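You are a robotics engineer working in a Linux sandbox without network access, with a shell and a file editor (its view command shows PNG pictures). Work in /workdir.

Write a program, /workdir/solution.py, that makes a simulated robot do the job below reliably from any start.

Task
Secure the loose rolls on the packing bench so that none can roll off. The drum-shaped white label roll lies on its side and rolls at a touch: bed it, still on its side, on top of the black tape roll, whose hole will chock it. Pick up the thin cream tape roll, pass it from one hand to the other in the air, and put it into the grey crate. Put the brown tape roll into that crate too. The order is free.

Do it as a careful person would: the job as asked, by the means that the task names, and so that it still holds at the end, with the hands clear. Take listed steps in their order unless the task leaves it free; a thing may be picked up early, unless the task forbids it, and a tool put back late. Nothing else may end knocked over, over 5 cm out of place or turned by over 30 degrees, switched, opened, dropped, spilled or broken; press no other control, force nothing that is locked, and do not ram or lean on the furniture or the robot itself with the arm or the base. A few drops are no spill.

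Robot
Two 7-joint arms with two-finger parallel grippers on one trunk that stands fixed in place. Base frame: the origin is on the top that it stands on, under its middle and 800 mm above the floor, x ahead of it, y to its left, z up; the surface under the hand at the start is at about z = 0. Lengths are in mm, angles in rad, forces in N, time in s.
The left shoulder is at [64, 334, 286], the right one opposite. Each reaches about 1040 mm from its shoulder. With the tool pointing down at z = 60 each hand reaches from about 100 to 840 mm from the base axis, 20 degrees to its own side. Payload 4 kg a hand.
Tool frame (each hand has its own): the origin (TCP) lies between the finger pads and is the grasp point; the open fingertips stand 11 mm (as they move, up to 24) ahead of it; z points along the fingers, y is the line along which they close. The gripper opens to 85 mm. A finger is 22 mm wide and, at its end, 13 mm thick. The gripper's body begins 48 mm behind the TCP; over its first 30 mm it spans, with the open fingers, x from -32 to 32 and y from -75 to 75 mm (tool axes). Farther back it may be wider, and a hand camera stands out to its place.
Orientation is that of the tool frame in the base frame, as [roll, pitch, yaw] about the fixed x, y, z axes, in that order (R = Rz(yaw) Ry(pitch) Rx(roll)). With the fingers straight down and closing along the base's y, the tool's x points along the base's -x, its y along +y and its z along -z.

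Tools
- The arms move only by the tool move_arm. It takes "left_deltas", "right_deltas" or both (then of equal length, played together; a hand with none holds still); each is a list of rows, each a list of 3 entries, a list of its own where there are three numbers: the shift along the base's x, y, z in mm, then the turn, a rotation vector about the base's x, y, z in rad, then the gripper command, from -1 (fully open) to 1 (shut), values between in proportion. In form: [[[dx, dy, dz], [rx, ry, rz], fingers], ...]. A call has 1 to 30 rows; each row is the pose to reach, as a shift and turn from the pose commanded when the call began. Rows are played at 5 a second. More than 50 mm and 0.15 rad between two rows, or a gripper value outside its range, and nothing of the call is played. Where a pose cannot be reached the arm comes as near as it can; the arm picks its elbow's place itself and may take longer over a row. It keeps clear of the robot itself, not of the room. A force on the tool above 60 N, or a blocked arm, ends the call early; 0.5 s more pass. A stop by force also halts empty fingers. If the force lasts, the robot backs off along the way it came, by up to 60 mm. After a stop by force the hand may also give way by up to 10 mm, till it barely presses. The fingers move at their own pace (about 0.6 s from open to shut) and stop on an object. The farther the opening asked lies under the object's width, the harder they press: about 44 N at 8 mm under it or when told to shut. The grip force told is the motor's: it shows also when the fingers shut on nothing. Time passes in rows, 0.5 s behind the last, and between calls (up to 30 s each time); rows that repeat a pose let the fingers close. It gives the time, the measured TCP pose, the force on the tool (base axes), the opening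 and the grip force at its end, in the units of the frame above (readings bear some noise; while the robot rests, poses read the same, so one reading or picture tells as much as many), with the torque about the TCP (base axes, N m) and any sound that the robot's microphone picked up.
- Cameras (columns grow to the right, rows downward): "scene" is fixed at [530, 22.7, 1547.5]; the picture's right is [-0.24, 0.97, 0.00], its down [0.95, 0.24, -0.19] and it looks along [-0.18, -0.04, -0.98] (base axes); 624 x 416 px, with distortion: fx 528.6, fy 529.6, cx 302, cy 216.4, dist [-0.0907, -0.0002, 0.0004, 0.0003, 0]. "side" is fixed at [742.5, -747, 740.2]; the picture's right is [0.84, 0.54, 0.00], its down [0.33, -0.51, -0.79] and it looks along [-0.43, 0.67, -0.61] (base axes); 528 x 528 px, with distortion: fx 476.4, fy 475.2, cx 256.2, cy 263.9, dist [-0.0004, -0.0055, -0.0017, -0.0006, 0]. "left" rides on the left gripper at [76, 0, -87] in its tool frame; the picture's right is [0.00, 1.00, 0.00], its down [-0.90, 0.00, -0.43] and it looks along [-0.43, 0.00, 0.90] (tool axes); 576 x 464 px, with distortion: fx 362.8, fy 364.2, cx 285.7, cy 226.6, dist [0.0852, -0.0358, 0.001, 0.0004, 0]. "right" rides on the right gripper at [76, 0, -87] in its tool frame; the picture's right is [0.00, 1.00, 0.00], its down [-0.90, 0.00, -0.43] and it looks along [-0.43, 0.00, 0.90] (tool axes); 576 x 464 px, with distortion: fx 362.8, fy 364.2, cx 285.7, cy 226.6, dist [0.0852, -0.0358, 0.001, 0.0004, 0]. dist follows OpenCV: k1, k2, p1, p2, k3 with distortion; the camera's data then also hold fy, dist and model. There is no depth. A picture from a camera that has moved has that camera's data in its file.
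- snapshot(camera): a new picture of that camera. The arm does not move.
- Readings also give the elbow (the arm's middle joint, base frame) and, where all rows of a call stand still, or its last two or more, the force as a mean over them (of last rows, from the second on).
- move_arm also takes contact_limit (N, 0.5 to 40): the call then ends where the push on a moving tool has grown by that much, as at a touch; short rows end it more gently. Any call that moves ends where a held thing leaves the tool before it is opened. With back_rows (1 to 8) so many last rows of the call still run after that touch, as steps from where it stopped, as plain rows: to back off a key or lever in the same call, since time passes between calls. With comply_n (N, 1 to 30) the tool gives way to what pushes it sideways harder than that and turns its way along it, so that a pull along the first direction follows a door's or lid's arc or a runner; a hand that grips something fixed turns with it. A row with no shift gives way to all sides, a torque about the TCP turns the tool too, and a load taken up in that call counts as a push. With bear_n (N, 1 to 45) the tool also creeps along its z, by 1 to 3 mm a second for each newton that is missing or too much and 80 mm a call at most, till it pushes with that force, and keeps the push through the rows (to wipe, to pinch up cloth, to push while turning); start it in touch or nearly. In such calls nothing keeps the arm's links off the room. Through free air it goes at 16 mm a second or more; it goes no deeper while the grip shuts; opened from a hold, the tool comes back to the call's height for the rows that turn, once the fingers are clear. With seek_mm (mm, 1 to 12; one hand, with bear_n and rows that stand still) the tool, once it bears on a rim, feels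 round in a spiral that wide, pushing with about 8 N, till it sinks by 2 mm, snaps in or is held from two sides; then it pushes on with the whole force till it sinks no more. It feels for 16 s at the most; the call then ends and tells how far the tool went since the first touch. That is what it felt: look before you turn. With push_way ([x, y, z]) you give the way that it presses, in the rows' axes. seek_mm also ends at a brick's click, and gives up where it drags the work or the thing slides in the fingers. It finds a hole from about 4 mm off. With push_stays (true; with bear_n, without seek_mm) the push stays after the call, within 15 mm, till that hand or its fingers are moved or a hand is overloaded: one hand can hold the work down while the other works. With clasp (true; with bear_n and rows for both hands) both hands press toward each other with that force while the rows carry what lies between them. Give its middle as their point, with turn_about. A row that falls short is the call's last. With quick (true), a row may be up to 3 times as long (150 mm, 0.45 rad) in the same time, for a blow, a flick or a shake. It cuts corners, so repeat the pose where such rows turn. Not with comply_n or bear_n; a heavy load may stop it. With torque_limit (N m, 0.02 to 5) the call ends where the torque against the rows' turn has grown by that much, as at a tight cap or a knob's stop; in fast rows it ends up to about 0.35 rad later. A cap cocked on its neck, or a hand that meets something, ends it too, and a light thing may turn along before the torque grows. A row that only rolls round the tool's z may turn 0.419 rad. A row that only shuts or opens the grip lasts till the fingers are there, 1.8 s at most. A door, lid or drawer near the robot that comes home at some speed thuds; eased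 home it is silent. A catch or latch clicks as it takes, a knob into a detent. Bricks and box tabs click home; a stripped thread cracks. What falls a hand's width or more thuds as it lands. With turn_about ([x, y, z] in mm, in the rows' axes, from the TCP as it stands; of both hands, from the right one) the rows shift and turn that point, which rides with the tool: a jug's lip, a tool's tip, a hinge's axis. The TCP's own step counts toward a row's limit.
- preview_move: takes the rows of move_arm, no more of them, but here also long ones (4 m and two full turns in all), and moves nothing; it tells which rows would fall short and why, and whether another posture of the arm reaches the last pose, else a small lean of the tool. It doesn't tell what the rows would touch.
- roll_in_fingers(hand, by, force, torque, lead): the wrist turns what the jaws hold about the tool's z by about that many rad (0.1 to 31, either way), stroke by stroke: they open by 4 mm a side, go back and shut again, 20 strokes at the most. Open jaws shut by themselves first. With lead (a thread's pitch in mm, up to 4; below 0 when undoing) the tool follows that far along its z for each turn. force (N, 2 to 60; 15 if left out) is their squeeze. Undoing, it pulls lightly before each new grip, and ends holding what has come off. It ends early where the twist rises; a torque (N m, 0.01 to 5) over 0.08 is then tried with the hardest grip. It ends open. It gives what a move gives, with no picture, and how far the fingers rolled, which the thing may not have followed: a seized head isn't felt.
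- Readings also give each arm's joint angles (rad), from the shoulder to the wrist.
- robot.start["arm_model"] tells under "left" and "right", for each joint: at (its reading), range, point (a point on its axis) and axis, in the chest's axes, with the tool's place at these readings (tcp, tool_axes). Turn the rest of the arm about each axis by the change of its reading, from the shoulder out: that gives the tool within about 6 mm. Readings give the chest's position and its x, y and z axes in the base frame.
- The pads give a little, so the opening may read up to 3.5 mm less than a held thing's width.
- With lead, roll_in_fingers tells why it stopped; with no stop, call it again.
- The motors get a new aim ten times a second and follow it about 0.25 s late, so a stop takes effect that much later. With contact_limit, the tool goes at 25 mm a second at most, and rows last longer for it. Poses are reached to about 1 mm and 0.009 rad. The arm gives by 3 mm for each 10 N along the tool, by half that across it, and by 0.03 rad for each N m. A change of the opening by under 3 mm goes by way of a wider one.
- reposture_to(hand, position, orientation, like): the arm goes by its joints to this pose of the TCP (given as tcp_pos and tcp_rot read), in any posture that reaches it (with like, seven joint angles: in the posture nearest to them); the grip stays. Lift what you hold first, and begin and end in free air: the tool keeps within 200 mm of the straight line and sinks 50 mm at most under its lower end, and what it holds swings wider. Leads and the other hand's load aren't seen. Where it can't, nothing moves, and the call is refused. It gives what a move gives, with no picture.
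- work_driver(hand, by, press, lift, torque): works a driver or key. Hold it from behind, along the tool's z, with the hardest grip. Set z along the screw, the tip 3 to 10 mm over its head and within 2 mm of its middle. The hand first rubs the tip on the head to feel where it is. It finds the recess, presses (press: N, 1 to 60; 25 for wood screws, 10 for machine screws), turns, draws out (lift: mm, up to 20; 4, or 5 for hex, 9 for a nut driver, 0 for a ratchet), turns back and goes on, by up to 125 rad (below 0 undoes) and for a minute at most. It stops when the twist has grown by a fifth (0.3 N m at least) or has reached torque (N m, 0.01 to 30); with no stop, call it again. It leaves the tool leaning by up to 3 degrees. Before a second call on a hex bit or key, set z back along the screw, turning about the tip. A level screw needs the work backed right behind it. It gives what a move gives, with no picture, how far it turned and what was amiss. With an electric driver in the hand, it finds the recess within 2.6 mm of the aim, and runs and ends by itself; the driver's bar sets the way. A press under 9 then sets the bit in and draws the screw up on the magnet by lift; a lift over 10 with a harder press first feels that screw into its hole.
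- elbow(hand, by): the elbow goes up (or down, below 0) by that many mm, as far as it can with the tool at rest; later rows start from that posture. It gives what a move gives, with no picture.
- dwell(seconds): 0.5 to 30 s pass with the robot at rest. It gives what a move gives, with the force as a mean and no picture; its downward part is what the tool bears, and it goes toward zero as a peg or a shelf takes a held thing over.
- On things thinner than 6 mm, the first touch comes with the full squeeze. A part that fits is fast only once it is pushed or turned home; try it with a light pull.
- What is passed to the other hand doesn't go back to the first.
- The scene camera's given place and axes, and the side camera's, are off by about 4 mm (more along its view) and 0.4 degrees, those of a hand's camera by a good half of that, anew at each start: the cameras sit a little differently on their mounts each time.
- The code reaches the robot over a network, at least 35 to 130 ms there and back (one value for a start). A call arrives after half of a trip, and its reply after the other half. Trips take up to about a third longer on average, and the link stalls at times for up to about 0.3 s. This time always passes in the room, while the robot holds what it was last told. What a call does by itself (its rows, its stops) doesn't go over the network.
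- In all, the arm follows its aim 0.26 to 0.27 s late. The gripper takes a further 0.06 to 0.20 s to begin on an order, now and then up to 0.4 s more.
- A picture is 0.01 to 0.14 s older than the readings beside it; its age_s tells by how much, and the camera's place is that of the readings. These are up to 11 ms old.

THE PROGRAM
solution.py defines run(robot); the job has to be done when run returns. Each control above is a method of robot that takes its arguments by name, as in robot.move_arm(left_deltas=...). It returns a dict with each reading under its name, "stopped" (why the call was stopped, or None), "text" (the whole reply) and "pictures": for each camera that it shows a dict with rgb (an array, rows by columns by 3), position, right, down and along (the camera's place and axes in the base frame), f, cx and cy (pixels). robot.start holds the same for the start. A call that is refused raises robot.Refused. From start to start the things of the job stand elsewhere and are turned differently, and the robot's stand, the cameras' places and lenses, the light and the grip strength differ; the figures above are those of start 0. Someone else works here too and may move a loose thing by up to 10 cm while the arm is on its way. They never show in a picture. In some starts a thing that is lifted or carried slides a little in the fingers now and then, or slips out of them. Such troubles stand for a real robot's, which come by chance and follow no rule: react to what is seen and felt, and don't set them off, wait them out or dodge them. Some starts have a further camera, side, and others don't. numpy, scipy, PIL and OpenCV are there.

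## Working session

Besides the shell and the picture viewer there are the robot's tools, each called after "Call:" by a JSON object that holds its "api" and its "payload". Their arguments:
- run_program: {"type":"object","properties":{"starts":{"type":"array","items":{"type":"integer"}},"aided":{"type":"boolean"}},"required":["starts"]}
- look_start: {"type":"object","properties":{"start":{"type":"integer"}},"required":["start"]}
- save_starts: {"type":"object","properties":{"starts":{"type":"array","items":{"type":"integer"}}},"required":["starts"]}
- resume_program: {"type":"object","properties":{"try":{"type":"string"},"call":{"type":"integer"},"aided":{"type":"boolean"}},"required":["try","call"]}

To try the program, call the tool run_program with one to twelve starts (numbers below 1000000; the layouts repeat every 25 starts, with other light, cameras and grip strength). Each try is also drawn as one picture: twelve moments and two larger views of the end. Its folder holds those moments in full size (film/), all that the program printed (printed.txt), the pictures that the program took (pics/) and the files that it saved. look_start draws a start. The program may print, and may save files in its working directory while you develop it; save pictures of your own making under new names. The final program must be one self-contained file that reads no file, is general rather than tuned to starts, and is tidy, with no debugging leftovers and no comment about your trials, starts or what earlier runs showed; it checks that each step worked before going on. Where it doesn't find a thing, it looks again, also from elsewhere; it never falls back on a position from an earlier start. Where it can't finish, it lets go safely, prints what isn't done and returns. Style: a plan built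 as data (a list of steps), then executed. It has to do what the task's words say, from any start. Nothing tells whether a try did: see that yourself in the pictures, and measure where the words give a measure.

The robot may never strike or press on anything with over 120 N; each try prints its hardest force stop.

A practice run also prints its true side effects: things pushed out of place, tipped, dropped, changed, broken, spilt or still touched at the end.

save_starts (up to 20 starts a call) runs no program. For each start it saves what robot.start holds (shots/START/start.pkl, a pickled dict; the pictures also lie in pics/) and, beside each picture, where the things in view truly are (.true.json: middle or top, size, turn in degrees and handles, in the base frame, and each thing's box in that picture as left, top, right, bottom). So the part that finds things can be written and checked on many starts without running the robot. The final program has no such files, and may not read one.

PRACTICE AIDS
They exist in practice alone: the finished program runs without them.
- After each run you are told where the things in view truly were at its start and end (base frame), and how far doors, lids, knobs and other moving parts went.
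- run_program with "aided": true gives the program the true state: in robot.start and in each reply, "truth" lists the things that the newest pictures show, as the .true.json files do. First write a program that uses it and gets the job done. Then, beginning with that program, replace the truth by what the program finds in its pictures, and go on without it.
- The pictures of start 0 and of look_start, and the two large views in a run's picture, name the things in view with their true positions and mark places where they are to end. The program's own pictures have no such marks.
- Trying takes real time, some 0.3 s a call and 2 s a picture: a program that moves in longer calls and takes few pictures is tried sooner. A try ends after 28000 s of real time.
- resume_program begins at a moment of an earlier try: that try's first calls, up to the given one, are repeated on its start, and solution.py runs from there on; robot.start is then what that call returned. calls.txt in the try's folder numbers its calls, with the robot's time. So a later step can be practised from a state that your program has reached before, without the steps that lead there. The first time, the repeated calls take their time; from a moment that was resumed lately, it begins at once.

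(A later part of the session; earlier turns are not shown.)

Call:
{"api": "run_program", "payload": {"starts": [3,7,8,9,10,12,13,20,22,23,24,1], "aided": true}}

```text
start 3: the program ran to its end; ended at 236 s after 133 calls; force stops 0; side effects: none; picture: runs/006_start3/film.png
truly, at the start (base frame, mm): label roll middle [337.0, -71.0, 40.0], turned -49.0 degrees; duct tape middle [483.0, -79.0, 24.0], turned 163.0 degrees; masking tape middle [405.0, -312.0, 13.0], turned 15.0 degrees; weighing tote middle [400.0, 160.0, 90.0], turned -180.0 degrees; parcel tape roll middle [636.0, -296.0, 24.0], turned 82.0 degrees; right box flap middle [230.0, -528.0, 319.0], turned to 112.0 degrees (shut 0.0, open 110.0); front box flap middle [424.0, -710.0, 316.0], turned to 108.0 degrees (shut 0.0, open 110.0)
truly, at the end (base frame, mm): label roll middle [478.0, -69.0, 86.0], turned -60.0 degrees; duct tape middle [483.0, -79.0, 24.0], turned 163.0 degrees; masking tape middle [321.0, 132.0, 17.0], turned 53.0 degrees; weighing tote middle [400.0, 160.0, 90.0], turned -180.0 degrees; parcel tape roll middle [481.0, 192.0, 28.0], turned 90.0 degrees; right box flap middle [230.0, -528.0, 319.0], turned to 112.0 degrees (shut 0.0, open 110.0); front box flap middle [424.0, -710.0, 316.0], turned to 108.0 degrees (shut 0.0, open 110.0)
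truly, parts that move: right box flap turns from 0 (shut) to 110 (open) degrees: 112 at the start, 112 to 112 on the way, 112 at the end; front box flap turns from 0 (shut) to 110 (open) degrees: 108 at the start, 108 to 108 on the way, 108 at the end
89.7 yaw119.9 ERR[ 0.3  1.1 -0.9] T(yaw120.0 tilt3)
black 0.5884312208098796 [483.1 -78.3  24. ]
      T 223.3 #123 cardboard offcut [480.0, -487.0, 2.0] -> [487.0, 351.0, 2.0] yaw -160.0 tilt 0
      T 223.3 #123 cardboard offcut [487.0, 351.0, 2.0] -> [480.0, -487.0, 2.0] yaw 130.0 tilt 0
      m #123 t223.3 move r [477.1 -67.7 103.1] o79.0 F[-0.2  0.  -3.2] q[ 0.3  0.7 -0.3  1.6  0.3  0.9 -1.8]  
      T 225.2 #124 cardboard offcut [480.0, -487.0, 2.0] -> [487.0, 351.0, 2.0] yaw -160.0 tilt 0
      m #124 t225.2 move r [476.  -68.3  84.4] o79.0 F[ 0.6 -0.4 -1.4] q[ 0.4  0.7 -0.3  1.6  0.3  0.8 -1.9] stopped in row 7 (right hand): the force on the tool changed by as much as was asked; the commanded pose now l 
      T 226.3 #125 cardboard offcut [487.0, 351.0, 2.0] -> [480.0, -487.0, 2.0] yaw 130.0 tilt 0
      m #125 t226.3 move r [476.3 -67.   84.4] o85.2 F[-0.1  0.3  1.2] q[ 0.4  0.7 -0.3  1.6  0.3  0.8 -1.9]  
      T 227.7 #126 cardboard offcut [480.0, -487.0, 2.0] -> [487.0, 351.0, 2.0] yaw -160.0 tilt 0
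      T 227.7 #126 cardboard offcut [487.0, 351.0, 2.0] -> [480.0, -487.0, 2.0] yaw 130.0 tilt 0
      m #126 t227.7 move r [476.4 -67.3 109. ] o85.2 F[-0.6 -1.6 -0.2] q[ 0.4  0.7 -0.3  1.6  0.3  0.9 -1.8]  
      T 228.7 #127 cardboard offcut [480.0, -487.0, 2.0] -> [487.0, 351.0, 2.0] yaw -160.0 tilt 0
      T 228.7 #127 cardboard offcut [487.0, 351.0, 2.0] -> [480.0, -487.0, 2.0] yaw 130.0 tilt 0
      m #127 t228.7 move r [476.9 -67.2 144.7] o85.2 F[-0.1  0.  -0.6] q[ 0.3  0.6 -0.3  1.6  0.2  1.  -1.8]  
      T 228.7 #128 cardboard offcut [480.0, -487.0, 2.0] -> [487.0, 351.0, 2.0] yaw -160.0 tilt 0
      T 228.7 #128 cardboard offcut [487.0, 351.0, 2.0] -> [480.0, -487.0, 2.0] yaw 130.0 tilt 0
      m #129 t230.0 move r [490.5 -93.6 238.8] o85.2 F[ 0.4 -0.7 -0.7] q[ 0.3  0.5 -0.4  1.4  0.2  1.2 -1.7]  
    chose a lookout: right cost 0 0.0s slant 0 x[ 0.5 -0.9  0. ]
bed Roll(kind=Kind(name='label roll', radius=40.0, core=15.0, hole=12.7, length=94.0), centre=array([477.8, -69.2,  85.9]), axis=array([-0.5,  0.9,  0.1]), score=0.55808376313463) Roll(kind=Kind(name='black tape roll', radius=57.5, core=41.2, hole=38.0, length=48.0), centre=array([483.7, -79.2,  23.9]), axis=array([0., 0., 1.]), score=0.5665808855018216)
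clear the hands and check the result
      m #133 t236.4 move r [ 397.3 -402.   499. ] o85.2 F[0.2 0.3 0.1] q[-0.3  0.1 -0.1  1.1  0.   1.9 -1.4]  
    chose the rest pose: right cost 0 0.4s slant 0 x[ 0. -1.  0.]
all done
cpu 59

start 7: the program ran to its end; ended at 248 s after 134 calls; force stops 0; side effects: none; picture: runs/006_start7/film.png
truly, at the start (base frame, mm): label roll middle [239.0, -206.0, 40.0], turned 175.0 degrees; duct tape middle [473.0, -82.0, 24.0], turned 75.0 degrees; masking tape middle [339.0, -364.0, 13.0], turned -116.0 degrees; weighing tote middle [400.0, 160.0, 90.0], turned 180.0 degrees; parcel tape roll middle [583.0, -302.0, 24.0], turned -90.0 degrees; right box flap middle [230.0, -528.0, 319.0], turned to 112.0 degrees (shut 0.0, open 110.0)
truly, at the end (base frame, mm): label roll middle [464.0, -88.0, 86.0], turned -150.0 degrees; duct tape middle [473.0, -82.0, 24.0], turned 75.0 degrees; masking tape middle [319.0, 131.0, 17.0], turned 86.0 degrees; weighing tote middle [400.0, 160.0, 90.0], turned 180.0 degrees; parcel tape roll middle [479.0, 189.0, 28.0], turned -73.0 degrees; right box flap middle [230.0, -528.0, 319.0], turned to 112.0 degrees (shut 0.0, open 110.0); front box flap middle [423.0, -710.0, 316.0], turned to 108.0 degrees (shut 0.0, open 110.0)
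truly, parts that move: right box flap turns from 0 (shut) to 110 (open) degrees: 112 at the start, 112 to 112 on the way, 112 at the end; front box flap turns from 0 (shut) to 110 (open) degrees: 108 at the start, 108 to 108 on the way, 108 at the end
65.6 -87.5 124.9] o79.4 F[ 0.4 -1.2 -2.2] q[ 0.4  0.6 -0.2  1.7  0.2  0.9 -0.2]  
    chose the black tape roll: right cost 3 0.1s slant 0 x[0.9 0.5 0. ]
      m #120 t228.5 move r [462.1 -86.5 127.3] o79.4 F[ 0.5  0.2 -2.4] q[ 0.4  0.6 -0.2  1.7  0.2  0.9 -0.2]  
    in_air #121 0.3s label s0.48 c[462.8 -87.3 128.9] tilt89.8 yaw30.3 ERR[-0.2 -1.3 -0.1] T(yaw30.0 tilt23)
black 0.5612417842323506 [473.1 -83.3  24. ]
      m #122 t230.2 move r [460.  -89.8 105. ] o79.4 F[-0.3 -0.6 -2.7] q[ 0.4  0.6 -0.2  1.7  0.2  0.8 -0.2]  
    in_air #123 0.3s label s0.48 c[460.6 -90.4 106.6] tilt89.9 yaw29.7 ERR[ 0.6 -1.4 -0.4] T(yaw30.0 tilt24)
black 0.5703135472554697 [473.1 -83.1  24. ]
      m #124 t231.8 move r [460.6 -88.7 103.6] o79.4 F[-0.5 -0.1 -3. ] q[ 0.4  0.6 -0.2  1.7  0.2  0.8 -0.2]  
      T 233.7 #125 cardboard offcut [480.0, -487.0, 2.0] -> [487.0, 351.0, 2.0] yaw -160.0 tilt 0
      m #125 t233.7 move r [461.3 -88.8  85.8] o79.4 F[ 0.   0.4 -3. ] q[ 0.4  0.7 -0.2  1.7  0.2  0.8 -0.2] stopped in row 7 (right hand): the force on the tool changed by as much as was asked; the commanded pose now l 
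      T 234.8 #126 cardboard offcut [487.0, 351.0, 2.0] -> [480.0, -487.0, 2.0] yaw 130.0 tilt 0
      T 234.8 #126 cardboard offcut [480.0, -487.0, 2.0] -> [487.0, 351.0, 2.0] yaw -160.0 tilt 0
      m #126 t234.8 move r [462.2 -88.8  85.8] o85.0 F[ 0.1 -0.1  0.1] q[ 0.4  0.7 -0.2  1.7  0.2  0.8 -0.2]  
      T 236.2 #127 cardboard offcut [487.0, 351.0, 2.0] -> [480.0, -487.0, 2.0] yaw 130.0 tilt 0
      m #127 t236.2 move r [462.4 -89.1 109.6] o85.0 F[-0.1  1.2 -0.9] q[ 0.4  0.6 -0.2  1.7  0.2  0.8 -0.2]  
      m #128 t237.4 move r [461.4 -89.1 146.7] o85.0 F[0.3 0.  1.1] q[ 0.4  0.6 -0.2  1.7  0.1  0.9 -0.1]  
      m #130 t238.8 move r [487.8 -73.5 237.2] o85.0 F[-0.3  0.5  0.7] q[ 0.4  0.5 -0.2  1.4  0.1  1.2 -0.1]  
    chose a lookout: right cost 0 0.0s slant 0 x[0.9 0.5 0. ]
bed Roll(kind=Kind(name='label roll', radius=40.0, core=15.0, hole=12.7, length=94.0), centre=array([463.6, -89.1,  86.2]), axis=array([ 0.9,  0.5, -0.1]), score=0.493197701827782) Roll(kind=Kind(name='black tape roll', radius=57.5, core=41.2, hole=38.0, length=48.0), centre=array([473.2, -83.5,  23.3]), axis=array([0., 0., 1.]), score=0.5510657696698217)
clear the hands and check the result
      m #134 t248.3 move r [ 400.3 -402.   500. ] o85.0 F[-0.2 -0.6 -0.3] q[ 0.   0.1  0.3  1.1 -0.   1.9 -1.3]  
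    chose the rest pose: right cost 0 0.7s slant 0 x[ 0. -1.  0.]
all done
cpu 62

start 8: the program ran to its end; ended at 327 s after 153 calls; force stops 0; side effects: none; picture: runs/006_start8/film.png
truly, at the start (base frame, mm): label roll middle [218.0, -160.0, 40.0], turned -118.0 degrees; duct tape middle [486.0, -119.0, 24.0], turned 122.0 degrees; masking tape middle [320.0, -411.0, 13.0], turned 58.0 degrees; weighing tote middle [400.0, 160.0, 90.0], turned 180.0 degrees; parcel tape roll middle [520.0, -345.0, 24.0], turned -154.0 degrees; right box flap middle [230.0, -528.0, 319.0], turned to 112.0 degrees (shut 0.0, open 110.0); front box flap middle [423.0, -710.0, 316.0], turned to 108.0 degrees (shut 0.0, open 110.0); cardboard offcut middle [480.0, -487.0, 2.0], turned 130.0 degrees; back box flap middle [37.0, -710.0, 316.0], turned to 108.0 degrees (shut 0.0, open 110.0); open sample box middle [230.0, -710.0, 123.0], turned 90.0 degrees
truly, at the end (base frame, mm): label roll middle [492.0, -110.0, 86.0], turned -119.0 degrees; duct tape middle [486.0, -119.0, 24.0], turned 122.0 degrees; masking tape middle [320.0, 158.0, 17.0], turned -131.0 degrees; weighing tote middle [400.0, 160.0, 90.0], turned -180.0 degrees; parcel tape roll middle [479.0, 190.0, 28.0], turned -146.0 degrees; right box flap middle [230.0, -528.0, 319.0], turned to 112.0 degrees (shut 0.0, open 110.0); front box flap middle [423.0, -710.0, 316.0], turned to 108.0 degrees (shut 0.0, open 110.0)
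truly, parts that move: right box flap turns from 0 (shut) to 110 (open) degrees: 112 at the start, 112 to 112 on the way, 112 at the end; front box flap turns from 0 (shut) to 110 (open) degrees: 108 at the start, 108 to 108 on the way, 108 at the end; back box flap turns from 0 (shut) to 110 (open) degrees: 108 at the start, 108 to 108 on the way, 108 at the end
.3] q[ 0.3  0.5 -0.1  2.4 -0.5  0.5 -2.1]  
      m #135 t302.8 move r [ 248.6 -177.7  136.5] o79.6 F[-0.2 -0.4 -3.3] q[ 0.3  0.3 -0.   2.3 -0.3  0.9 -2.2]  
    in_air #136 0.3s label s0.45 c[ 249.6 -177.3  137.5] tilt89.8 yaw61.2 ERR[-0.4 -0.3 -0.5] T(yaw61.0 tilt3)
bed the label roll on the black tape roll
      m #138 t308.9 move r [ 492.2 -106.1  126.2] o79.6 F[ 0.7  0.  -2.7] q[ 0.6  0.6  0.1  1.6 -0.1  0.9 -2.5]  
    chose the black tape roll: right cost 2 0.1s slant 0 x[-0.5 -0.9  0. ]
      m #139 t309.7 move r [ 492.1 -106.2  127. ] o79.6 F[ 0.3  0.7 -2.9] q[ 0.6  0.6  0.1  1.6 -0.1  0.9 -2.5]  
    in_air #140 0.3s label s0.42 c[ 492.3 -105.6  128.8] tilt89.9 yaw59.9 ERR[ 0.3  0.4 -0.2] T(yaw60.0 tilt17)
black 0.5915217302786882 [ 486.1 -118.8   24. ]
      m #141 t311.5 move r [ 492.4 -108.8  104.3] o79.6 F[-0.2  0.2 -2.5] q[ 0.6  0.6  0.1  1.7 -0.1  0.8 -2.5]  
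    in_air #142 0.3s label s0.44 c[ 492.7 -108.3  105.4] tilt90.0 yaw60.0 ERR[-0.3 -0.3 -0.6] T(yaw60.0 tilt17)
black 0.5362462946342 [ 486.1 -119.    24. ]
      m #143 t313.4 move r [ 492.7 -107.7  105.3] o79.6 F[ 0.  -0.2 -2.8] q[ 0.6  0.6  0.1  1.7 -0.1  0.8 -2.5]  
      m #144 t315.4 move r [ 491.9 -108.    86. ] o79.6 F[-0.3 -0.6 -1.6] q[ 0.6  0.7  0.1  1.7 -0.1  0.8 -2.5] stopped in row 7 (right hand): the force on the tool changed by as much as was asked; the commanded pose now l 
      m #145 t316.4 move r [ 492.1 -108.    86.2] o85.4 F[ 0.3 -0.2 -0.2] q[ 0.6  0.7  0.1  1.7 -0.1  0.8 -2.5]  
      m #146 t317.8 move r [ 491.9 -107.6  109.4] o85.4 F[ 0.3 -1.  -0.1] q[ 0.6  0.6  0.1  1.7 -0.1  0.9 -2.5]  
      m #147 t319.0 move r [ 491.7 -107.7  145.3] o85.4 F[-0.9 -0.3  0.3] q[ 0.6  0.6  0.1  1.6 -0.1  0.9 -2.5]  
      m #149 t320.4 move r [ 477.  -132.9  238. ] o85.4 F[ 0.6  0.1 -0.3] q[ 0.6  0.4  0.2  1.6 -0.1  1.2 -2.5]  
    chose a lookout: right cost 0 0.0s slant 0 x[-0.5 -0.9  0. ]
bed Roll(kind=Kind(name='label roll', radius=40.0, core=15.0, hole=12.7, length=94.0), centre=array([ 491.8, -109.2,   85.1]), axis=array([0.5, 0.9, 0.1]), score=0.5435486802359168) Roll(kind=Kind(name='black tape roll', radius=57.5, core=41.2, hole=38.0, length=48.0), centre=array([ 486.3, -118.6,   23.6]), axis=array([0., 0., 1.]), score=0.5173170825131997)
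clear the hands and check the result
      m #153 t327.1 move r [ 398.6 -400.3  500.7] o85.4 F[ 0.1  0.2 -0.8] q[ 0.1  0.1  0.3  1.1 -0.   1.9 -1.3]  
    chose the rest pose: right cost 0 0.5s slant 0 x[ 0. -1.  0.]
all done
cpu 132

start 9: the program ran to its end; ended at 320 s after 150 calls; force stops 0; side effects: none; picture: runs/006_start9/film.png
truly, at the start (base frame, mm): label roll middle [321.0, -129.0, 40.0], turned -171.0 degrees; duct tape middle [550.0, -150.0, 24.0], turned 90.0 degrees; masking tape middle [473.0, -280.0, 13.0], turned -177.0 degrees; weighing tote middle [589.0, 125.0, 90.0], turned -10.0 degrees; parcel tape roll middle [756.0, -223.0, 24.0], turned -9.0 degrees; right box flap middle [280.0, -528.0, 319.0], turned to 112.0 degrees (shut 0.0, open 110.0)
truly, at the end (base frame, mm): label roll middle [561.0, -147.0, 86.0], turned -165.0 degrees; duct tape middle [550.0, -150.0, 24.0], turned 90.0 degrees; masking tape middle [512.0, 142.0, 17.0], turned -20.0 degrees; weighing tote middle [589.0, 125.0, 90.0], turned -10.0 degrees; parcel tape roll middle [690.0, -240.0, 24.0], turned -7.0 degrees; right box flap middle [280.0, -528.0, 319.0], turned to 112.0 degrees (shut 0.0, open 110.0); front box flap middle [474.0, -710.0, 316.0], turned to 108.0 degrees (shut 0.0, open 110.0)
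truly, parts that move: right box flap turns from 0 (shut) to 110 (open) degrees: 112 at the start, 112 to 112 on the way, 112 at the end; front box flap turns from 0 (shut) to 110 (open) degrees: 108 at the start, 108 to 108 on the way, 108 at the end
black tape roll
      m #133 t291.6 move r [ 562.2 -147.6  122.8] o79.3 F[-0.4 -0.9 -3.4] q[-0.2  1.  -1.1  1.4  0.9  1.3  2.4]  
    chose the black tape roll: right cost 1 0.1s slant 1 x[-1.  -0.3  0. ]
      m #134 t292.5 move r [ 563.3 -148.6  124.1] o79.3 F[-0.1  0.2 -3.6] q[-0.2  1.  -1.1  1.4  0.9  1.3  2.4]  
    in_air #135 0.3s label s0.46 c[ 564.  -148.   127.7] tilt89.7 yaw15.2 ERR[-0.  -0.   0.7] T(yaw15.0 tilt2)
black 0.5831116907820751 [ 550.2 -149.7   24. ]
      m #136 t294.4 move r [ 561.2 -147.2  102.9] o79.3 F[-0.8 -0.3 -2.7] q[-0.2  1.  -1.1  1.4  1.   1.3  2.4]  
    in_air #137 0.3s label s0.47 c[ 561.9 -146.9  106.1] tilt89.6 yaw15.2 ERR[-0.1  0.1  0.1] T(yaw15.0 tilt2)
black 0.5539673022655234 [ 550.  -149.8   24. ]
      m #138 t296.1 move r [ 561.9 -146.8  103. ] o79.3 F[ 0.2 -0.1 -3. ] q[-0.2  1.  -1.1  1.4  1.   1.3  2.4]  
      m #139 t298.0 move r [ 562.  -147.    84.6] o79.3 F[-0.3 -1.1 -2.3] q[-0.2  1.1 -1.1  1.5  1.   1.2  2.3] stopped in row 7 (right hand): the force on the tool changed by as much as was asked; the commanded pose now l 
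      m #140 t299.0 move r [ 562.1 -146.9   84.8] o85.3 F[-1.  -0.2  0.3] q[-0.2  1.1 -1.1  1.5  1.   1.2  2.3]  
      m #141 t300.6 move r [ 561.9 -146.2  109.5] o85.3 F[ 1.1 -0.1  0.1] q[-0.2  1.  -1.1  1.4  0.9  1.3  2.4]  
      m #142 t301.9 move r [ 561.1 -146.2  145. ] o85.3 F[ 0.5  0.1 -0.4] q[-0.2  1.  -1.1  1.4  0.9  1.3  2.4]  
      m #144 t303.2 move r [ 533.3 -145.3  241.4] o85.3 F[-0.5 -0.1  0.2] q[-0.2  0.8 -1.2  1.3  0.7  1.5  2.2]  
    chose a lookout: right cost 1 0.0s slant 0 x[-1.  0.  0.]
bed Roll(kind=Kind(name='label roll', radius=40.0, core=15.0, hole=12.7, length=94.0), centre=array([ 561.1, -147.8,   85.6]), axis=array([1. , 0.2, 0.1]), score=0.4917391964944119) Roll(kind=Kind(name='black tape roll', radius=57.5, core=41.2, hole=38.0, length=48.0), centre=array([ 549.7, -150.4,   24.4]), axis=array([0., 0., 1.]), score=0.5154742429706799)
clear the hands and check the result
      m #148 t313.6 move r [ 467.1 -271.4  366.2] o85.3 F[ 0.1 -0.4  0.3] q[-0.4  0.3 -0.7  1.4  0.2  1.5  0.5]  
      m #149 t319.4 move r [ 403.1 -395.   494.7] o85.3 F[-0.4  0.7  0. ] q[-0.4  0.1 -0.3  1.1  0.   1.9 -1.3]  
      m #150 t320.2 move r [ 400.3 -399.7  499.8] o85.3 F[-0.2  0.4  0.7] q[-0.4  0.1 -0.3  1.1  0.   1.9 -1.4]  
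    chose the rest pose: right cost 0 1.0s slant 0 x[ 0. -1.  0.]
not done: pick up the brown tape roll; put the brown tape roll into the crate
cpu 107

start 10: the program ran to its end; ended at 314 s after 175 calls; force stops 0; side effects: none; picture: runs/006_start10/film.png
truly, at the start (base frame, mm): label roll middle [211.0, -179.0, 40.0], turned 105.0 degrees; duct tape middle [484.0, -129.0, 24.0], turned 97.0 degrees; masking tape middle [343.0, -260.0, 13.0], turned 9.0 degrees; weighing tote middle [435.0, 115.0, 90.0], turned -5.0 degrees; parcel tape roll middle [643.0, -229.0, 24.0], turned 166.0 degrees; right box flap middle [230.0, -528.0, 319.0], turned to 112.0 degrees (shut 0.0, open 110.0); front box flap middle [424.0, -710.0, 316.0], turned to 108.0 degrees (shut 0.0, open 110.0); cardboard offcut middle [480.0, -487.0, 2.0], turned 130.0 degrees
truly, at the end (base frame, mm): label roll middle [479.0, -118.0, 85.0], turned 121.0 degrees; duct tape middle [485.0, -129.0, 24.0], turned 97.0 degrees; masking tape middle [357.0, 122.0, 17.0], turned 45.0 degrees; weighing tote middle [435.0, 115.0, 90.0], turned -5.0 degrees; parcel tape roll middle [518.0, 138.0, 28.0], turned 177.0 degrees; right box flap middle [230.0, -528.0, 319.0], turned to 112.0 degrees (shut 0.0, open 110.0); front box flap middle [424.0, -710.0, 316.0], turned to 108.0 degrees (shut 0.0, open 110.0)
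truly, parts that move: right box flap turns from 0 (shut) to 110 (open) degrees: 112 at the start, 112 to 112 on the way, 112 at the end; front box flap turns from 0 (shut) to 110 (open) degrees: 108 at the start, 108 to 108 on the way, 108 at the end
[-0.1 -0.4 -4.3] q[ 1.   0.3  0.2  2.2  0.   0.9 -2.1]  
    in_air #158 0.3s label s0.50 c[ 225.2 -155.6  140. ] tilt90.0 yaw104.9 ERR[ 0.2  0.4 -0. ] T(yaw105.0 tilt3)
bed the label roll on the black tape roll
      m #160 t295.7 move r [ 481.  -121.7  126.7] o79.7 F[ 0.5 -0.1 -3. ] q[ 0.8  0.5  0.3  2.   0.2  0.4 -1.8]  
    chose the black tape roll: right cost 14 0.1s slant 19 x[ 0.5 -0.9  0.2]
      m #161 t296.5 move r [ 480.7 -117.9  126.7] o79.7 F[-0.3  0.1 -2. ] q[ 0.8  0.5  0.3  2.   0.2  0.4 -1.8]  
    in_air #162 0.3s label s0.52 c[ 480.1 -116.9  128.1] tilt89.9 yaw120.2 ERR[0.1 0.1 0.1] T(yaw120.0 tilt29)
black 0.6108782765102508 [ 484.7 -128.5   24. ]
      m #163 t298.2 move r [ 478.5 -117.3  104.9] o79.7 F[ 0.2  0.4 -3.3] q[ 0.8  0.5  0.3  2.   0.2  0.4 -1.8]  
    in_air #164 0.3s label s0.53 c[ 477.9 -116.8  106.4] tilt89.8 yaw119.8 ERR[-0.1  0.2 -0.6] T(yaw120.0 tilt28)
black 0.6236865204346158 [ 484.4 -128.9   24. ]
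      m #165 t299.9 move r [ 478.7 -118.1  104.8] o79.7 F[-0.2 -0.2 -2.9] q[ 0.8  0.5  0.3  2.   0.2  0.4 -1.8]  
      m #166 t301.9 move r [ 478.5 -118.1   86.1] o79.7 F[-0.2 -0.3 -2.7] q[ 0.8  0.6  0.3  2.   0.2  0.3 -1.8] stopped in row 7 (right hand): the force on the tool changed by as much as was asked; the commanded pose now l 
      T 302.8 #167 label roll [478.0, -118.0, 88.0] -> [479.0, -118.0, 85.0] yaw 121.0 tilt 28
      m #167 t302.8 move r [ 478.7 -118.2   86.2] o85.2 F[-0.1  0.3 -0.1] q[ 0.8  0.6  0.3  2.   0.2  0.3 -1.8]  
      m #168 t304.4 move r [ 470.5 -117.1  109.6] o85.2 F[-0.2 -0.4 -0.4] q[ 0.8  0.5  0.3  2.   0.2  0.4 -1.8]  
      m #169 t305.6 move r [ 459.3 -116.5  143.5] o85.2 F[-0.5  0.2 -0.9] q[ 0.8  0.4  0.3  2.   0.2  0.5 -1.8]  
      m #171 t307.0 move r [ 492.8 -144.1  237.7] o85.2 F[0.  0.7 0. ] q[ 0.5  0.4  0.2  1.5 -0.1  1.2 -1.4]  
    chose a lookout: right cost 1 0.0s slant 0 x[ 0.5 -0.9  0. ]
bed Roll(kind=Kind(name='label roll', radius=40.0, core=15.0, hole=12.7, length=94.0), centre=array([ 479.8, -118. ,   84.7]), axis=array([-0.5,  0.9,  0.1]), score=0.5190613275079808) Roll(kind=Kind(name='black tape roll', radius=57.5, core=41.2, hole=38.0, length=48.0), centre=array([ 485.8, -129.2,   24.2]), axis=array([0., 0., 1.]), score=0.539955286582638)
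clear the hands and check the result
      m #175 t314.4 move r [ 400.1 -398.8  498.5] o85.2 F[-0.4  1.9  0.7] q[ 0.1  0.1  0.4  1.1 -0.1  1.9 -1.3]  
    chose the rest pose: right cost 0 0.5s slant 0 x[ 0. -1.  0.]
all done
cpu 85

start 12: the program ran to its end; ended at 260 s after 146 calls; force stops 0; side effects: none; picture: runs/006_start12/film.png
truly, at the start (base frame, mm): label roll middle [306.0, -75.0, 40.0], turned -158.0 degrees; duct tape middle [533.0, -165.0, 24.0], turned -170.0 degrees; masking tape middle [342.0, -262.0, 13.0], turned 111.0 degrees; weighing tote middle [400.0, 160.0, 90.0], turned -180.0 degrees; parcel tape roll middle [569.0, -356.0, 24.0], turned -160.0 degrees; right box flap middle [230.0, -528.0, 319.0], turned to 112.0 degrees (shut 0.0, open 110.0)
truly, at the end (base frame, mm): label roll middle [522.0, -168.0, 86.0], turned -166.0 degrees; duct tape middle [534.0, -164.0, 24.0], turned -170.0 degrees; masking tape middle [320.0, 158.0, 17.0], turned -90.0 degrees; weighing tote middle [400.0, 160.0, 90.0], turned -180.0 degrees; parcel tape roll middle [479.0, 189.0, 28.0], turned -151.0 degrees; right box flap middle [230.0, -528.0, 319.0], turned to 112.0 degrees (shut 0.0, open 110.0); front box flap middle [424.0, -710.0, 316.0], turned to 108.0 degrees (shut 0.0, open 110.0)
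truly, parts that move: right box flap turns from 0 (shut) to 110 (open) degrees: 112 at the start, 112 to 112 on the way, 112 at the end; front box flap turns from 0 (shut) to 110 (open) degrees: 108 at the start, 108 to 108 on the way, 108 at the end
9.4 F[-0.5 -0.6 -3.5] q[ 0.1  0.4 -0.4  2.2 -0.4  0.6  0.2]  
    in_air #129 0.3s label s0.47 c[ 319.6 -109.   138.2] tilt89.8 yaw21.8 ERR[-1.4 -1.  -0.8] T(yaw22.0 tilt3)
bed the label roll on the black tape roll
      m #131 t239.4 move r [ 519.3 -166.6  125.1] o79.4 F[ 0.2  1.  -3.4] q[ 0.3  0.6 -0.   1.6  0.   0.9 -0.1]  
    chose the black tape roll: right cost 2 0.1s slant 0 x[1.  0.3 0. ]
      m #132 t240.2 move r [ 519.5 -165.1  126.8] o79.4 F[-0.4  0.8 -2.5] q[ 0.3  0.6 -0.   1.6  0.   0.9 -0.1]  
    in_air #133 0.3s label s0.44 c[ 519.9 -165.1  128.9] tilt89.9 yaw15.2 ERR[-1.1 -0.1 -0.1] T(yaw15.0 tilt17)
black 0.5838975024839574 [ 531.4 -165.1   24. ]
      m #134 t241.9 move r [ 517.9 -168.9  102.7] o79.4 F[-0.9  0.4 -3.5] q[ 0.3  0.6 -0.   1.7  0.   0.8 -0.1]  
    in_air #135 0.3s label s0.45 c[ 518.4 -168.6  104.6] tilt89.9 yaw14.7 ERR[-1.6 -0.6 -0.4] T(yaw15.0 tilt17)
black 0.5930578485794972 [ 531.4 -164.9   24. ]
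      m #136 t243.4 move r [ 519.4 -168.2  104.5] o79.4 F[-0.3 -0.5 -2.3] q[ 0.3  0.6 -0.   1.7  0.   0.8 -0.1]  
      m #137 t245.2 move r [ 517.4 -167.5   85.8] o79.4 F[-0.7  0.9 -2.5] q[ 0.3  0.7 -0.   1.7  0.   0.8 -0.1] stopped in row 7 (right hand): the force on the tool changed by as much as was asked; the commanded pose now l 
      T 246.2 #138 label roll [519.0, -167.0, 88.0] -> [522.0, -168.0, 86.0] yaw -166.0 tilt 16
      m #138 t246.2 move r [ 517.6 -167.6   85.9] o84.9 F[-0.5  0.   0.4] q[ 0.3  0.7 -0.   1.7  0.   0.8 -0.1]  
      m #139 t247.7 move r [ 517.6 -168.2  109.8] o84.9 F[-0.2 -0.3 -0.1] q[ 0.3  0.6 -0.   1.7  0.   0.8 -0.1]  
      m #140 t248.8 move r [ 517.2 -169.2  146.2] o84.9 F[ 0.8  1.8 -0.8] q[ 0.3  0.6 -0.   1.6  0.   0.9 -0.1]  
      m #142 t250.2 move r [ 543.4 -151.4  239.3] o84.9 F[-0.4  0.3 -0.1] q[ 0.3  0.5 -0.1  1.3  0.1  1.3  0.1]  
    chose a lookout: right cost 1 0.0s slant 0 x[0.9 0.5 0. ]
bed Roll(kind=Kind(name='label roll', radius=40.0, core=15.0, hole=12.7, length=94.0), centre=array([ 520.5, -168.4,   84.3]), axis=array([ 1. ,  0.2, -0.1]), score=0.41839650353646074) Roll(kind=Kind(name='black tape roll', radius=57.5, core=41.2, hole=38.0, length=48.0), centre=array([ 531.6, -164.6,   23.7]), axis=array([0., 0., 1.]), score=0.5934561337016727)
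clear the hands and check the result
      m #146 t259.6 move r [ 400.5 -401.   498.6] o84.9 F[ 0.4 -0.8 -0.1] q[ 0.1  0.1  0.4  1.1 -0.   1.9 -1.3]  
    chose the rest pose: right cost 0 0.8s slant 0 x[ 0. -1.  0.]
all done
cpu 67

start 13: the program ran to its end; ended at 216 s after 122 calls; force stops 0; side effects: none; picture: runs/006_start13/film.png
truly, at the start (base frame, mm): label roll middle [194.0, -189.0, 40.0], turned 98.0 degrees; duct tape middle [378.0, -177.0, 24.0], turned 102.0 degrees; masking tape middle [341.0, -423.0, 13.0], turned -143.0 degrees; weighing tote middle [408.0, 131.0, 90.0], turned -168.0 degrees; parcel tape roll middle [601.0, -355.0, 24.0], turned -136.0 degrees; right box flap middle [230.0, -528.0, 319.0], turned to 112.0 degrees (shut 0.0, open 110.0); front box flap middle [423.0, -710.0, 316.0], turned to 108.0 degrees (shut 0.0, open 110.0); back box flap middle [37.0, -710.0, 316.0], turned to 108.0 degrees (shut 0.0, open 110.0)
truly, at the end (base frame, mm): label roll middle [375.0, -166.0, 86.0], turned 105.0 degrees; duct tape middle [378.0, -177.0, 24.0], turned 102.0 degrees; masking tape middle [335.0, 83.0, 17.0], turned 102.0 degrees; weighing tote middle [408.0, 131.0, 90.0], turned -168.0 degrees; parcel tape roll middle [479.0, 178.0, 28.0], turned -98.0 degrees; right box flap middle [230.0, -528.0, 319.0], turned to 112.0 degrees (shut 0.0, open 110.0); front box flap middle [423.0, -710.0, 316.0], turned to 108.0 degrees (shut 0.0, open 110.0)
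truly, parts that move: right box flap turns from 0 (shut) to 110 (open) degrees: 112 at the start, 112 to 112 on the way, 112 at the end; front box flap turns from 0 (shut) to 110 (open) degrees: 108 at the start, 108 to 108 on the way, 108 at the end; back box flap turns from 0 (shut) to 110 (open) degrees: 108 at the start, 108 to 108 on the way, 108 at the end
 0.   0.6 -0.7  2.3  0.4  0.6 -2.5]  
      m #104 t193.5 move r [ 228.8 -184.6  135.1] o79.8 F[ 0.3 -1.  -3.5] q[-0.1  0.5 -0.9  2.2  0.2  0.9 -2.3]  
    in_air #105 0.3s label s0.45 c[ 228.5 -183.5  136.2] tilt89.8 yaw97.7 ERR[-0.5  0.5  0.2] T(yaw98.0 tilt3)
bed the label roll on the black tape roll
      m #107 t198.0 move r [ 375.1 -164.2  126.6] o79.8 F[-0.1  0.4 -3.4] q[-0.1  0.5 -0.8  2.   0.5  0.8 -2.3]  
    chose the black tape roll: right cost 2 0.0s slant 0 x[ 0.3 -1.   0. ]
      m #108 t198.9 move r [ 375.3 -167.3  126.8] o79.8 F[ 0.2  0.  -3.9] q[-0.1  0.5 -0.8  2.1  0.5  0.8 -2.3]  
    in_air #109 0.3s label s0.49 c[ 374.6 -166.8  128.5] tilt89.8 yaw105.4 ERR[-0.4  0.2  0.5] T(yaw105.0 tilt23)
black 0.5512273888127233 [ 377.8 -177.3   24. ]
      m #110 t200.7 move r [ 374.9 -166.2  105.5] o79.8 F[ 0.  -0.4 -3.9] q[-0.   0.5 -0.7  2.1  0.6  0.7 -2.3]  
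    in_air #111 0.2s label s0.50 c[ 374.6 -165.8  107.1] tilt89.9 yaw104.9 ERR[-0.4  0.2  0.1] T(yaw105.0 tilt24)
black 0.5511428362026589 [ 378.  -177.2   24. ]
      m #112 t202.3 move r [ 376.  -164.5  104.8] o79.8 F[ 0.1 -1.6 -3.3] q[-0.1  0.5 -0.7  2.1  0.5  0.7 -2.3]  
      m #113 t204.2 move r [ 374.4 -165.7   85.9] o79.8 F[ 0.4 -0.7 -3.4] q[-0.   0.6 -0.7  2.1  0.6  0.7 -2.4] stopped in row 7 (right hand): the force on the tool changed by as much as was asked; the commanded pose now l 
      m #114 t205.3 move r [ 374.6 -165.7   86.1] o85.1 F[-0.2  0.2  0.8] q[-0.   0.6 -0.7  2.1  0.6  0.7 -2.4]  
      m #115 t207.0 move r [ 374.  -166.1  111. ] o85.1 F[-0.2  0.5  0. ] q[-0.   0.5 -0.7  2.1  0.5  0.7 -2.3]  
      m #116 t208.0 move r [ 373.4 -165.2  147.8] o85.1 F[-0.5  0.1  0.7] q[-0.1  0.4 -0.8  2.   0.4  0.8 -2.2]  
      m #118 t209.4 move r [ 388.2 -189.6  237.2] o85.1 F[ 0.7 -0.4  0.5] q[-0.3  0.3 -1.   1.9  0.3  1.1 -1.8]  
    chose a lookout: right cost 1 0.0s slant 0 x[ 0.5 -0.9  0. ]
bed Roll(kind=Kind(name='label roll', radius=40.0, core=15.0, hole=12.7, length=94.0), centre=array([ 375.4, -166.5,   85.5]), axis=array([-0.3,  1. ,  0.1]), score=0.4976347347662456) Roll(kind=Kind(name='black tape roll', radius=57.5, core=41.2, hole=38.0, length=48.0), centre=array([ 379.1, -177.4,   24.1]), axis=array([0., 0., 1.]), score=0.5427330706691615)
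clear the hands and check the result
      m #122 t215.6 move r [ 400.6 -401.9  498.9] o85.1 F[0.3 0.6 0.7] q[-0.8  0.2 -0.8  1.1  0.2  1.9 -1.5]  
    chose the rest pose: right cost 0 0.3s slant 0 x[ 0. -1.  0.]
all done
cpu 53

start 20: the program ran to its end; ended at 346 s after 157 calls; force stops 0; side effects: none; picture: runs/006_start20/film.png
truly, at the start (base frame, mm): label roll middle [198.0, -79.0, 40.0], turned 80.0 degrees; duct tape middle [430.0, -144.0, 24.0], turned 74.0 degrees; masking tape middle [317.0, -357.0, 13.0], turned -43.0 degrees; weighing tote middle [400.0, 160.0, 90.0], turned -180.0 degrees; parcel tape roll middle [520.0, -371.0, 24.0], turned -50.0 degrees; right box flap middle [230.0, -528.0, 319.0], turned to 112.0 degrees (shut 0.0, open 110.0); front box flap middle [424.0, -710.0, 316.0], turned to 108.0 degrees (shut 0.0, open 110.0)
truly, at the end (base frame, mm): label roll middle [433.0, -133.0, 86.0], turned 75.0 degrees; duct tape middle [430.0, -144.0, 24.0], turned 74.0 degrees; masking tape middle [319.0, 161.0, 17.0], turned -17.0 degrees; weighing tote middle [400.0, 160.0, 90.0], turned -180.0 degrees; parcel tape roll middle [450.0, -361.0, 24.0], turned -77.0 degrees; right box flap middle [229.0, -531.0, 318.0], turned to 113.4 degrees (shut 0.0, open 110.0); front box flap middle [423.0, -714.0, 316.0], turned to 108.1 degrees (shut 0.0, open 110.0)
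truly, parts that move: right box flap turns from 0 (shut) to 110 (open) degrees: 112 at the start, 112 to 113.4 on the way, 113.4 at the end; front box flap turns from 0 (shut) to 110 (open) degrees: 108 at the start, 108 to 108.1 on the way, 108.1 at the end
 move r [215.9 -78.9 142.5] o79.2 F[-0.1  0.5 -3.4] q[ 1.2  0.3  0.4  2.2 -0.3  0.8 -2.3]  
    in_air #140 0.3s label s0.46 c[215.8 -80.  143.9] tilt89.8 yaw79.4 ERR[-0.2  1.  -0.1] T(yaw80.0 tilt4)
bed the label roll on the black tape roll
      m #142 t328.0 move r [ 437.  -130.8  126.1] o79.2 F[-0.2  0.7 -3.2] q[ 0.8  0.5  0.5  1.9 -0.3  0.8 -2. ]  
    chose the black tape roll: right cost 1 0.1s slant 0 x[-0.3 -1.   0. ]
      m #143 t328.9 move r [ 435.5 -130.6  125.7] o79.2 F[-0.7 -0.3 -3.8] q[ 0.8  0.5  0.5  1.9 -0.3  0.8 -2. ]  
    in_air #144 0.4s label s0.47 c[ 434.7 -131.8  126.7] tilt89.7 yaw75.0 ERR[-0.3  1.2 -1.3] T(yaw75.0 tilt14)
black 0.5935036163100735 [ 429.6 -142.7   24. ]
      m #145 t330.7 move r [ 432.  -129.1  104. ] o79.2 F[ 0.5  0.5 -3.5] q[ 0.8  0.6  0.5  1.9 -0.3  0.8 -2. ]  
    in_air #146 0.3s label s0.49 c[ 431.1 -130.2  105.2] tilt89.7 yaw75.1 ERR[ 0.1  0.8 -0.8] T(yaw75.0 tilt14)
black 0.5754302026301303 [ 429.7 -142.8   24. ]
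      m #147 t332.4 move r [ 433.8 -130.   105.5] o79.2 F[ 0.5  0.2 -4. ] q[ 0.8  0.6  0.5  1.9 -0.3  0.8 -2. ]  
      m #148 t334.4 move r [ 434.3 -129.3   86.2] o79.2 F[ 0.   0.2 -2.6] q[ 0.8  0.6  0.4  1.9 -0.4  0.7 -2. ] stopped in row 7 (right hand): the force on the tool changed by as much as was asked; the commanded pose now l 
      m #149 t335.4 move r [ 434.4 -129.3   86.3] o85.2 F[ 0.1 -0.5  0.3] q[ 0.8  0.6  0.4  1.9 -0.4  0.7 -2. ]  
      m #150 t336.8 move r [ 434.  -129.3  111. ] o85.2 F[ 0.5 -0.1  0.4] q[ 0.8  0.5  0.5  1.9 -0.3  0.8 -2. ]  
      m #151 t337.9 move r [ 431.7 -128.6  146.9] o85.2 F[-0.5  0.1  0.2] q[ 0.9  0.5  0.5  1.9 -0.3  0.9 -2. ]  
      m #153 t339.2 move r [ 434.7 -161.8  236.4] o85.2 F[-0.3 -0.4  0.6] q[ 0.8  0.3  0.5  1.7 -0.2  1.1 -1.8]  
    chose a lookout: right cost 1 0.1s slant 0 x[-0. -1.  0.]
bed Roll(kind=Kind(name='label roll', radius=40.0, core=15.0, hole=12.7, length=94.0), centre=array([ 432.1, -132.1,   85.1]), axis=array([0.3, 1. , 0.1]), score=0.4555323415141755) Roll(kind=Kind(name='black tape roll', radius=57.5, core=41.2, hole=38.0, length=48.0), centre=array([ 429.8, -142.7,   22.8]), axis=array([0., 0., 1.]), score=0.5298038764486995)
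clear the hands and check the result
      m #157 t345.6 move r [ 399.5 -398.8  500.2] o85.2 F[-0.4 -0.7 -0.3] q[ 0.4  0.1  0.7  1.1 -0.1  1.9 -1.3]  
    chose the rest pose: right cost 0 0.5s slant 0 x[ 0. -1.  0.]
not done: pick up the brown tape roll; put the brown tape roll into the crate
cpu 125

start 22: the program ran to its end; ended at 215 s after 124 calls; force stops 0; side effects: none; picture: runs/006_start22/film.png
truly, at the start (base frame, mm): label roll middle [230.0, -237.0, 40.0], turned 98.0 degrees; duct tape middle [511.0, -129.0, 24.0], turned 173.0 degrees; masking tape middle [318.0, -414.0, 13.0], turned 72.0 degrees; weighing tote middle [400.0, 160.0, 90.0], turned -180.0 degrees; parcel tape roll middle [536.0, -351.0, 24.0], turned 168.0 degrees; right box flap middle [230.0, -528.0, 319.0], turned to 112.0 degrees (shut 0.0, open 110.0); front box flap middle [424.0, -710.0, 316.0], turned to 108.0 degrees (shut 0.0, open 110.0)
truly, at the end (base frame, mm): label roll middle [509.0, -116.0, 85.0], turned 107.0 degrees; duct tape middle [512.0, -129.0, 24.0], turned 173.0 degrees; masking tape middle [320.0, 130.0, 17.0], turned -91.0 degrees; weighing tote middle [400.0, 160.0, 90.0], turned -180.0 degrees; parcel tape roll middle [479.0, 188.0, 28.0], turned 178.0 degrees; right box flap middle [230.0, -528.0, 319.0], turned to 112.0 degrees (shut 0.0, open 110.0); front box flap middle [424.0, -710.0, 316.0], turned to 108.0 degrees (shut 0.0, open 110.0)
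truly, parts that move: right box flap turns from 0 (shut) to 110 (open) degrees: 112 at the start, 112 to 112 on the way, 112 at the end; front box flap turns from 0 (shut) to 110 (open) degrees: 108 at the start, 108 to 108 on the way, 108 at the end
0.6  0.5  0.3  2.3 -0.3  0.7 -1.4]  
      m #106 t192.9 move r [ 265.6 -229.7  136.4] o79.4 F[-0.1  0.8 -3.8] q[ 0.6  0.4  0.4  2.2 -0.2  1.  -1.6]  
    in_air #107 0.3s label s0.42 c[ 267.  -230.7  138. ] tilt89.9 yaw97.7 ERR[-0.   0.3 -1. ] T(yaw98.0 tilt3)
bed the label roll on the black tape roll
      m #109 t198.2 move r [ 509.4 -117.2  125.7] o79.4 F[-0.8  0.4 -4.4] q[ 0.7  0.6  0.3  1.6 -0.2  0.9 -1.5]  
    chose the black tape roll: right cost 2 0.1s slant 0 x[ 0.3 -1.   0. ]
      m #110 t199.0 move r [ 507.9 -113.7  125.9] o79.4 F[ 0.1 -0.2 -3.6] q[ 0.7  0.6  0.3  1.6 -0.2  0.9 -1.6]  
    in_air #111 0.2s label s0.44 c[ 508.3 -115.   127.9] tilt89.6 yaw105.2 ERR[ 0.3  1.  -0.1] T(yaw105.0 tilt24)
black 0.5992079890565382 [ 511.  -128.2   24. ]
      m #112 t200.5 move r [ 506.8 -115.3  104.1] o79.4 F[ 0.3  0.8 -2.3] q[ 0.6  0.7  0.3  1.6 -0.3  0.9 -1.5]  
    in_air #113 0.2s label s0.45 c[ 507.  -116.3  105.8] tilt89.9 yaw104.7 ERR[ 0.   0.7 -0.2] T(yaw105.0 tilt24)
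black 0.5350783730801039 [ 511.1 -128.2   24. ]
      m #114 t201.8 move r [ 508.  -113.9  104.5] o79.4 F[-0.1 -0.3 -3.3] q[ 0.6  0.7  0.3  1.6 -0.3  0.9 -1.5]  
      m #115 t203.7 move r [ 508.8 -114.2   85.6] o79.4 F[ 0.1 -0.5 -2. ] q[ 0.6  0.7  0.3  1.6 -0.3  0.8 -1.5] stopped in row 7 (right hand): the force on the tool changed by as much as was asked; the commanded pose now l 
      m #116 t204.7 move r [ 509.  -114.1   85.7] o84.9 F[ 0.7 -0.2  0.6] q[ 0.6  0.7  0.3  1.6 -0.3  0.8 -1.5]  
      m #117 t206.1 move r [ 509.8 -113.6  109.3] o84.9 F[ 0.6  0.2 -0.5] q[ 0.6  0.7  0.3  1.6 -0.3  0.9 -1.5]  
      m #118 t207.3 move r [ 508.4 -112.5  146.7] o84.9 F[1.2 0.5 0.2] q[ 0.7  0.6  0.3  1.6 -0.2  1.  -1.6]  
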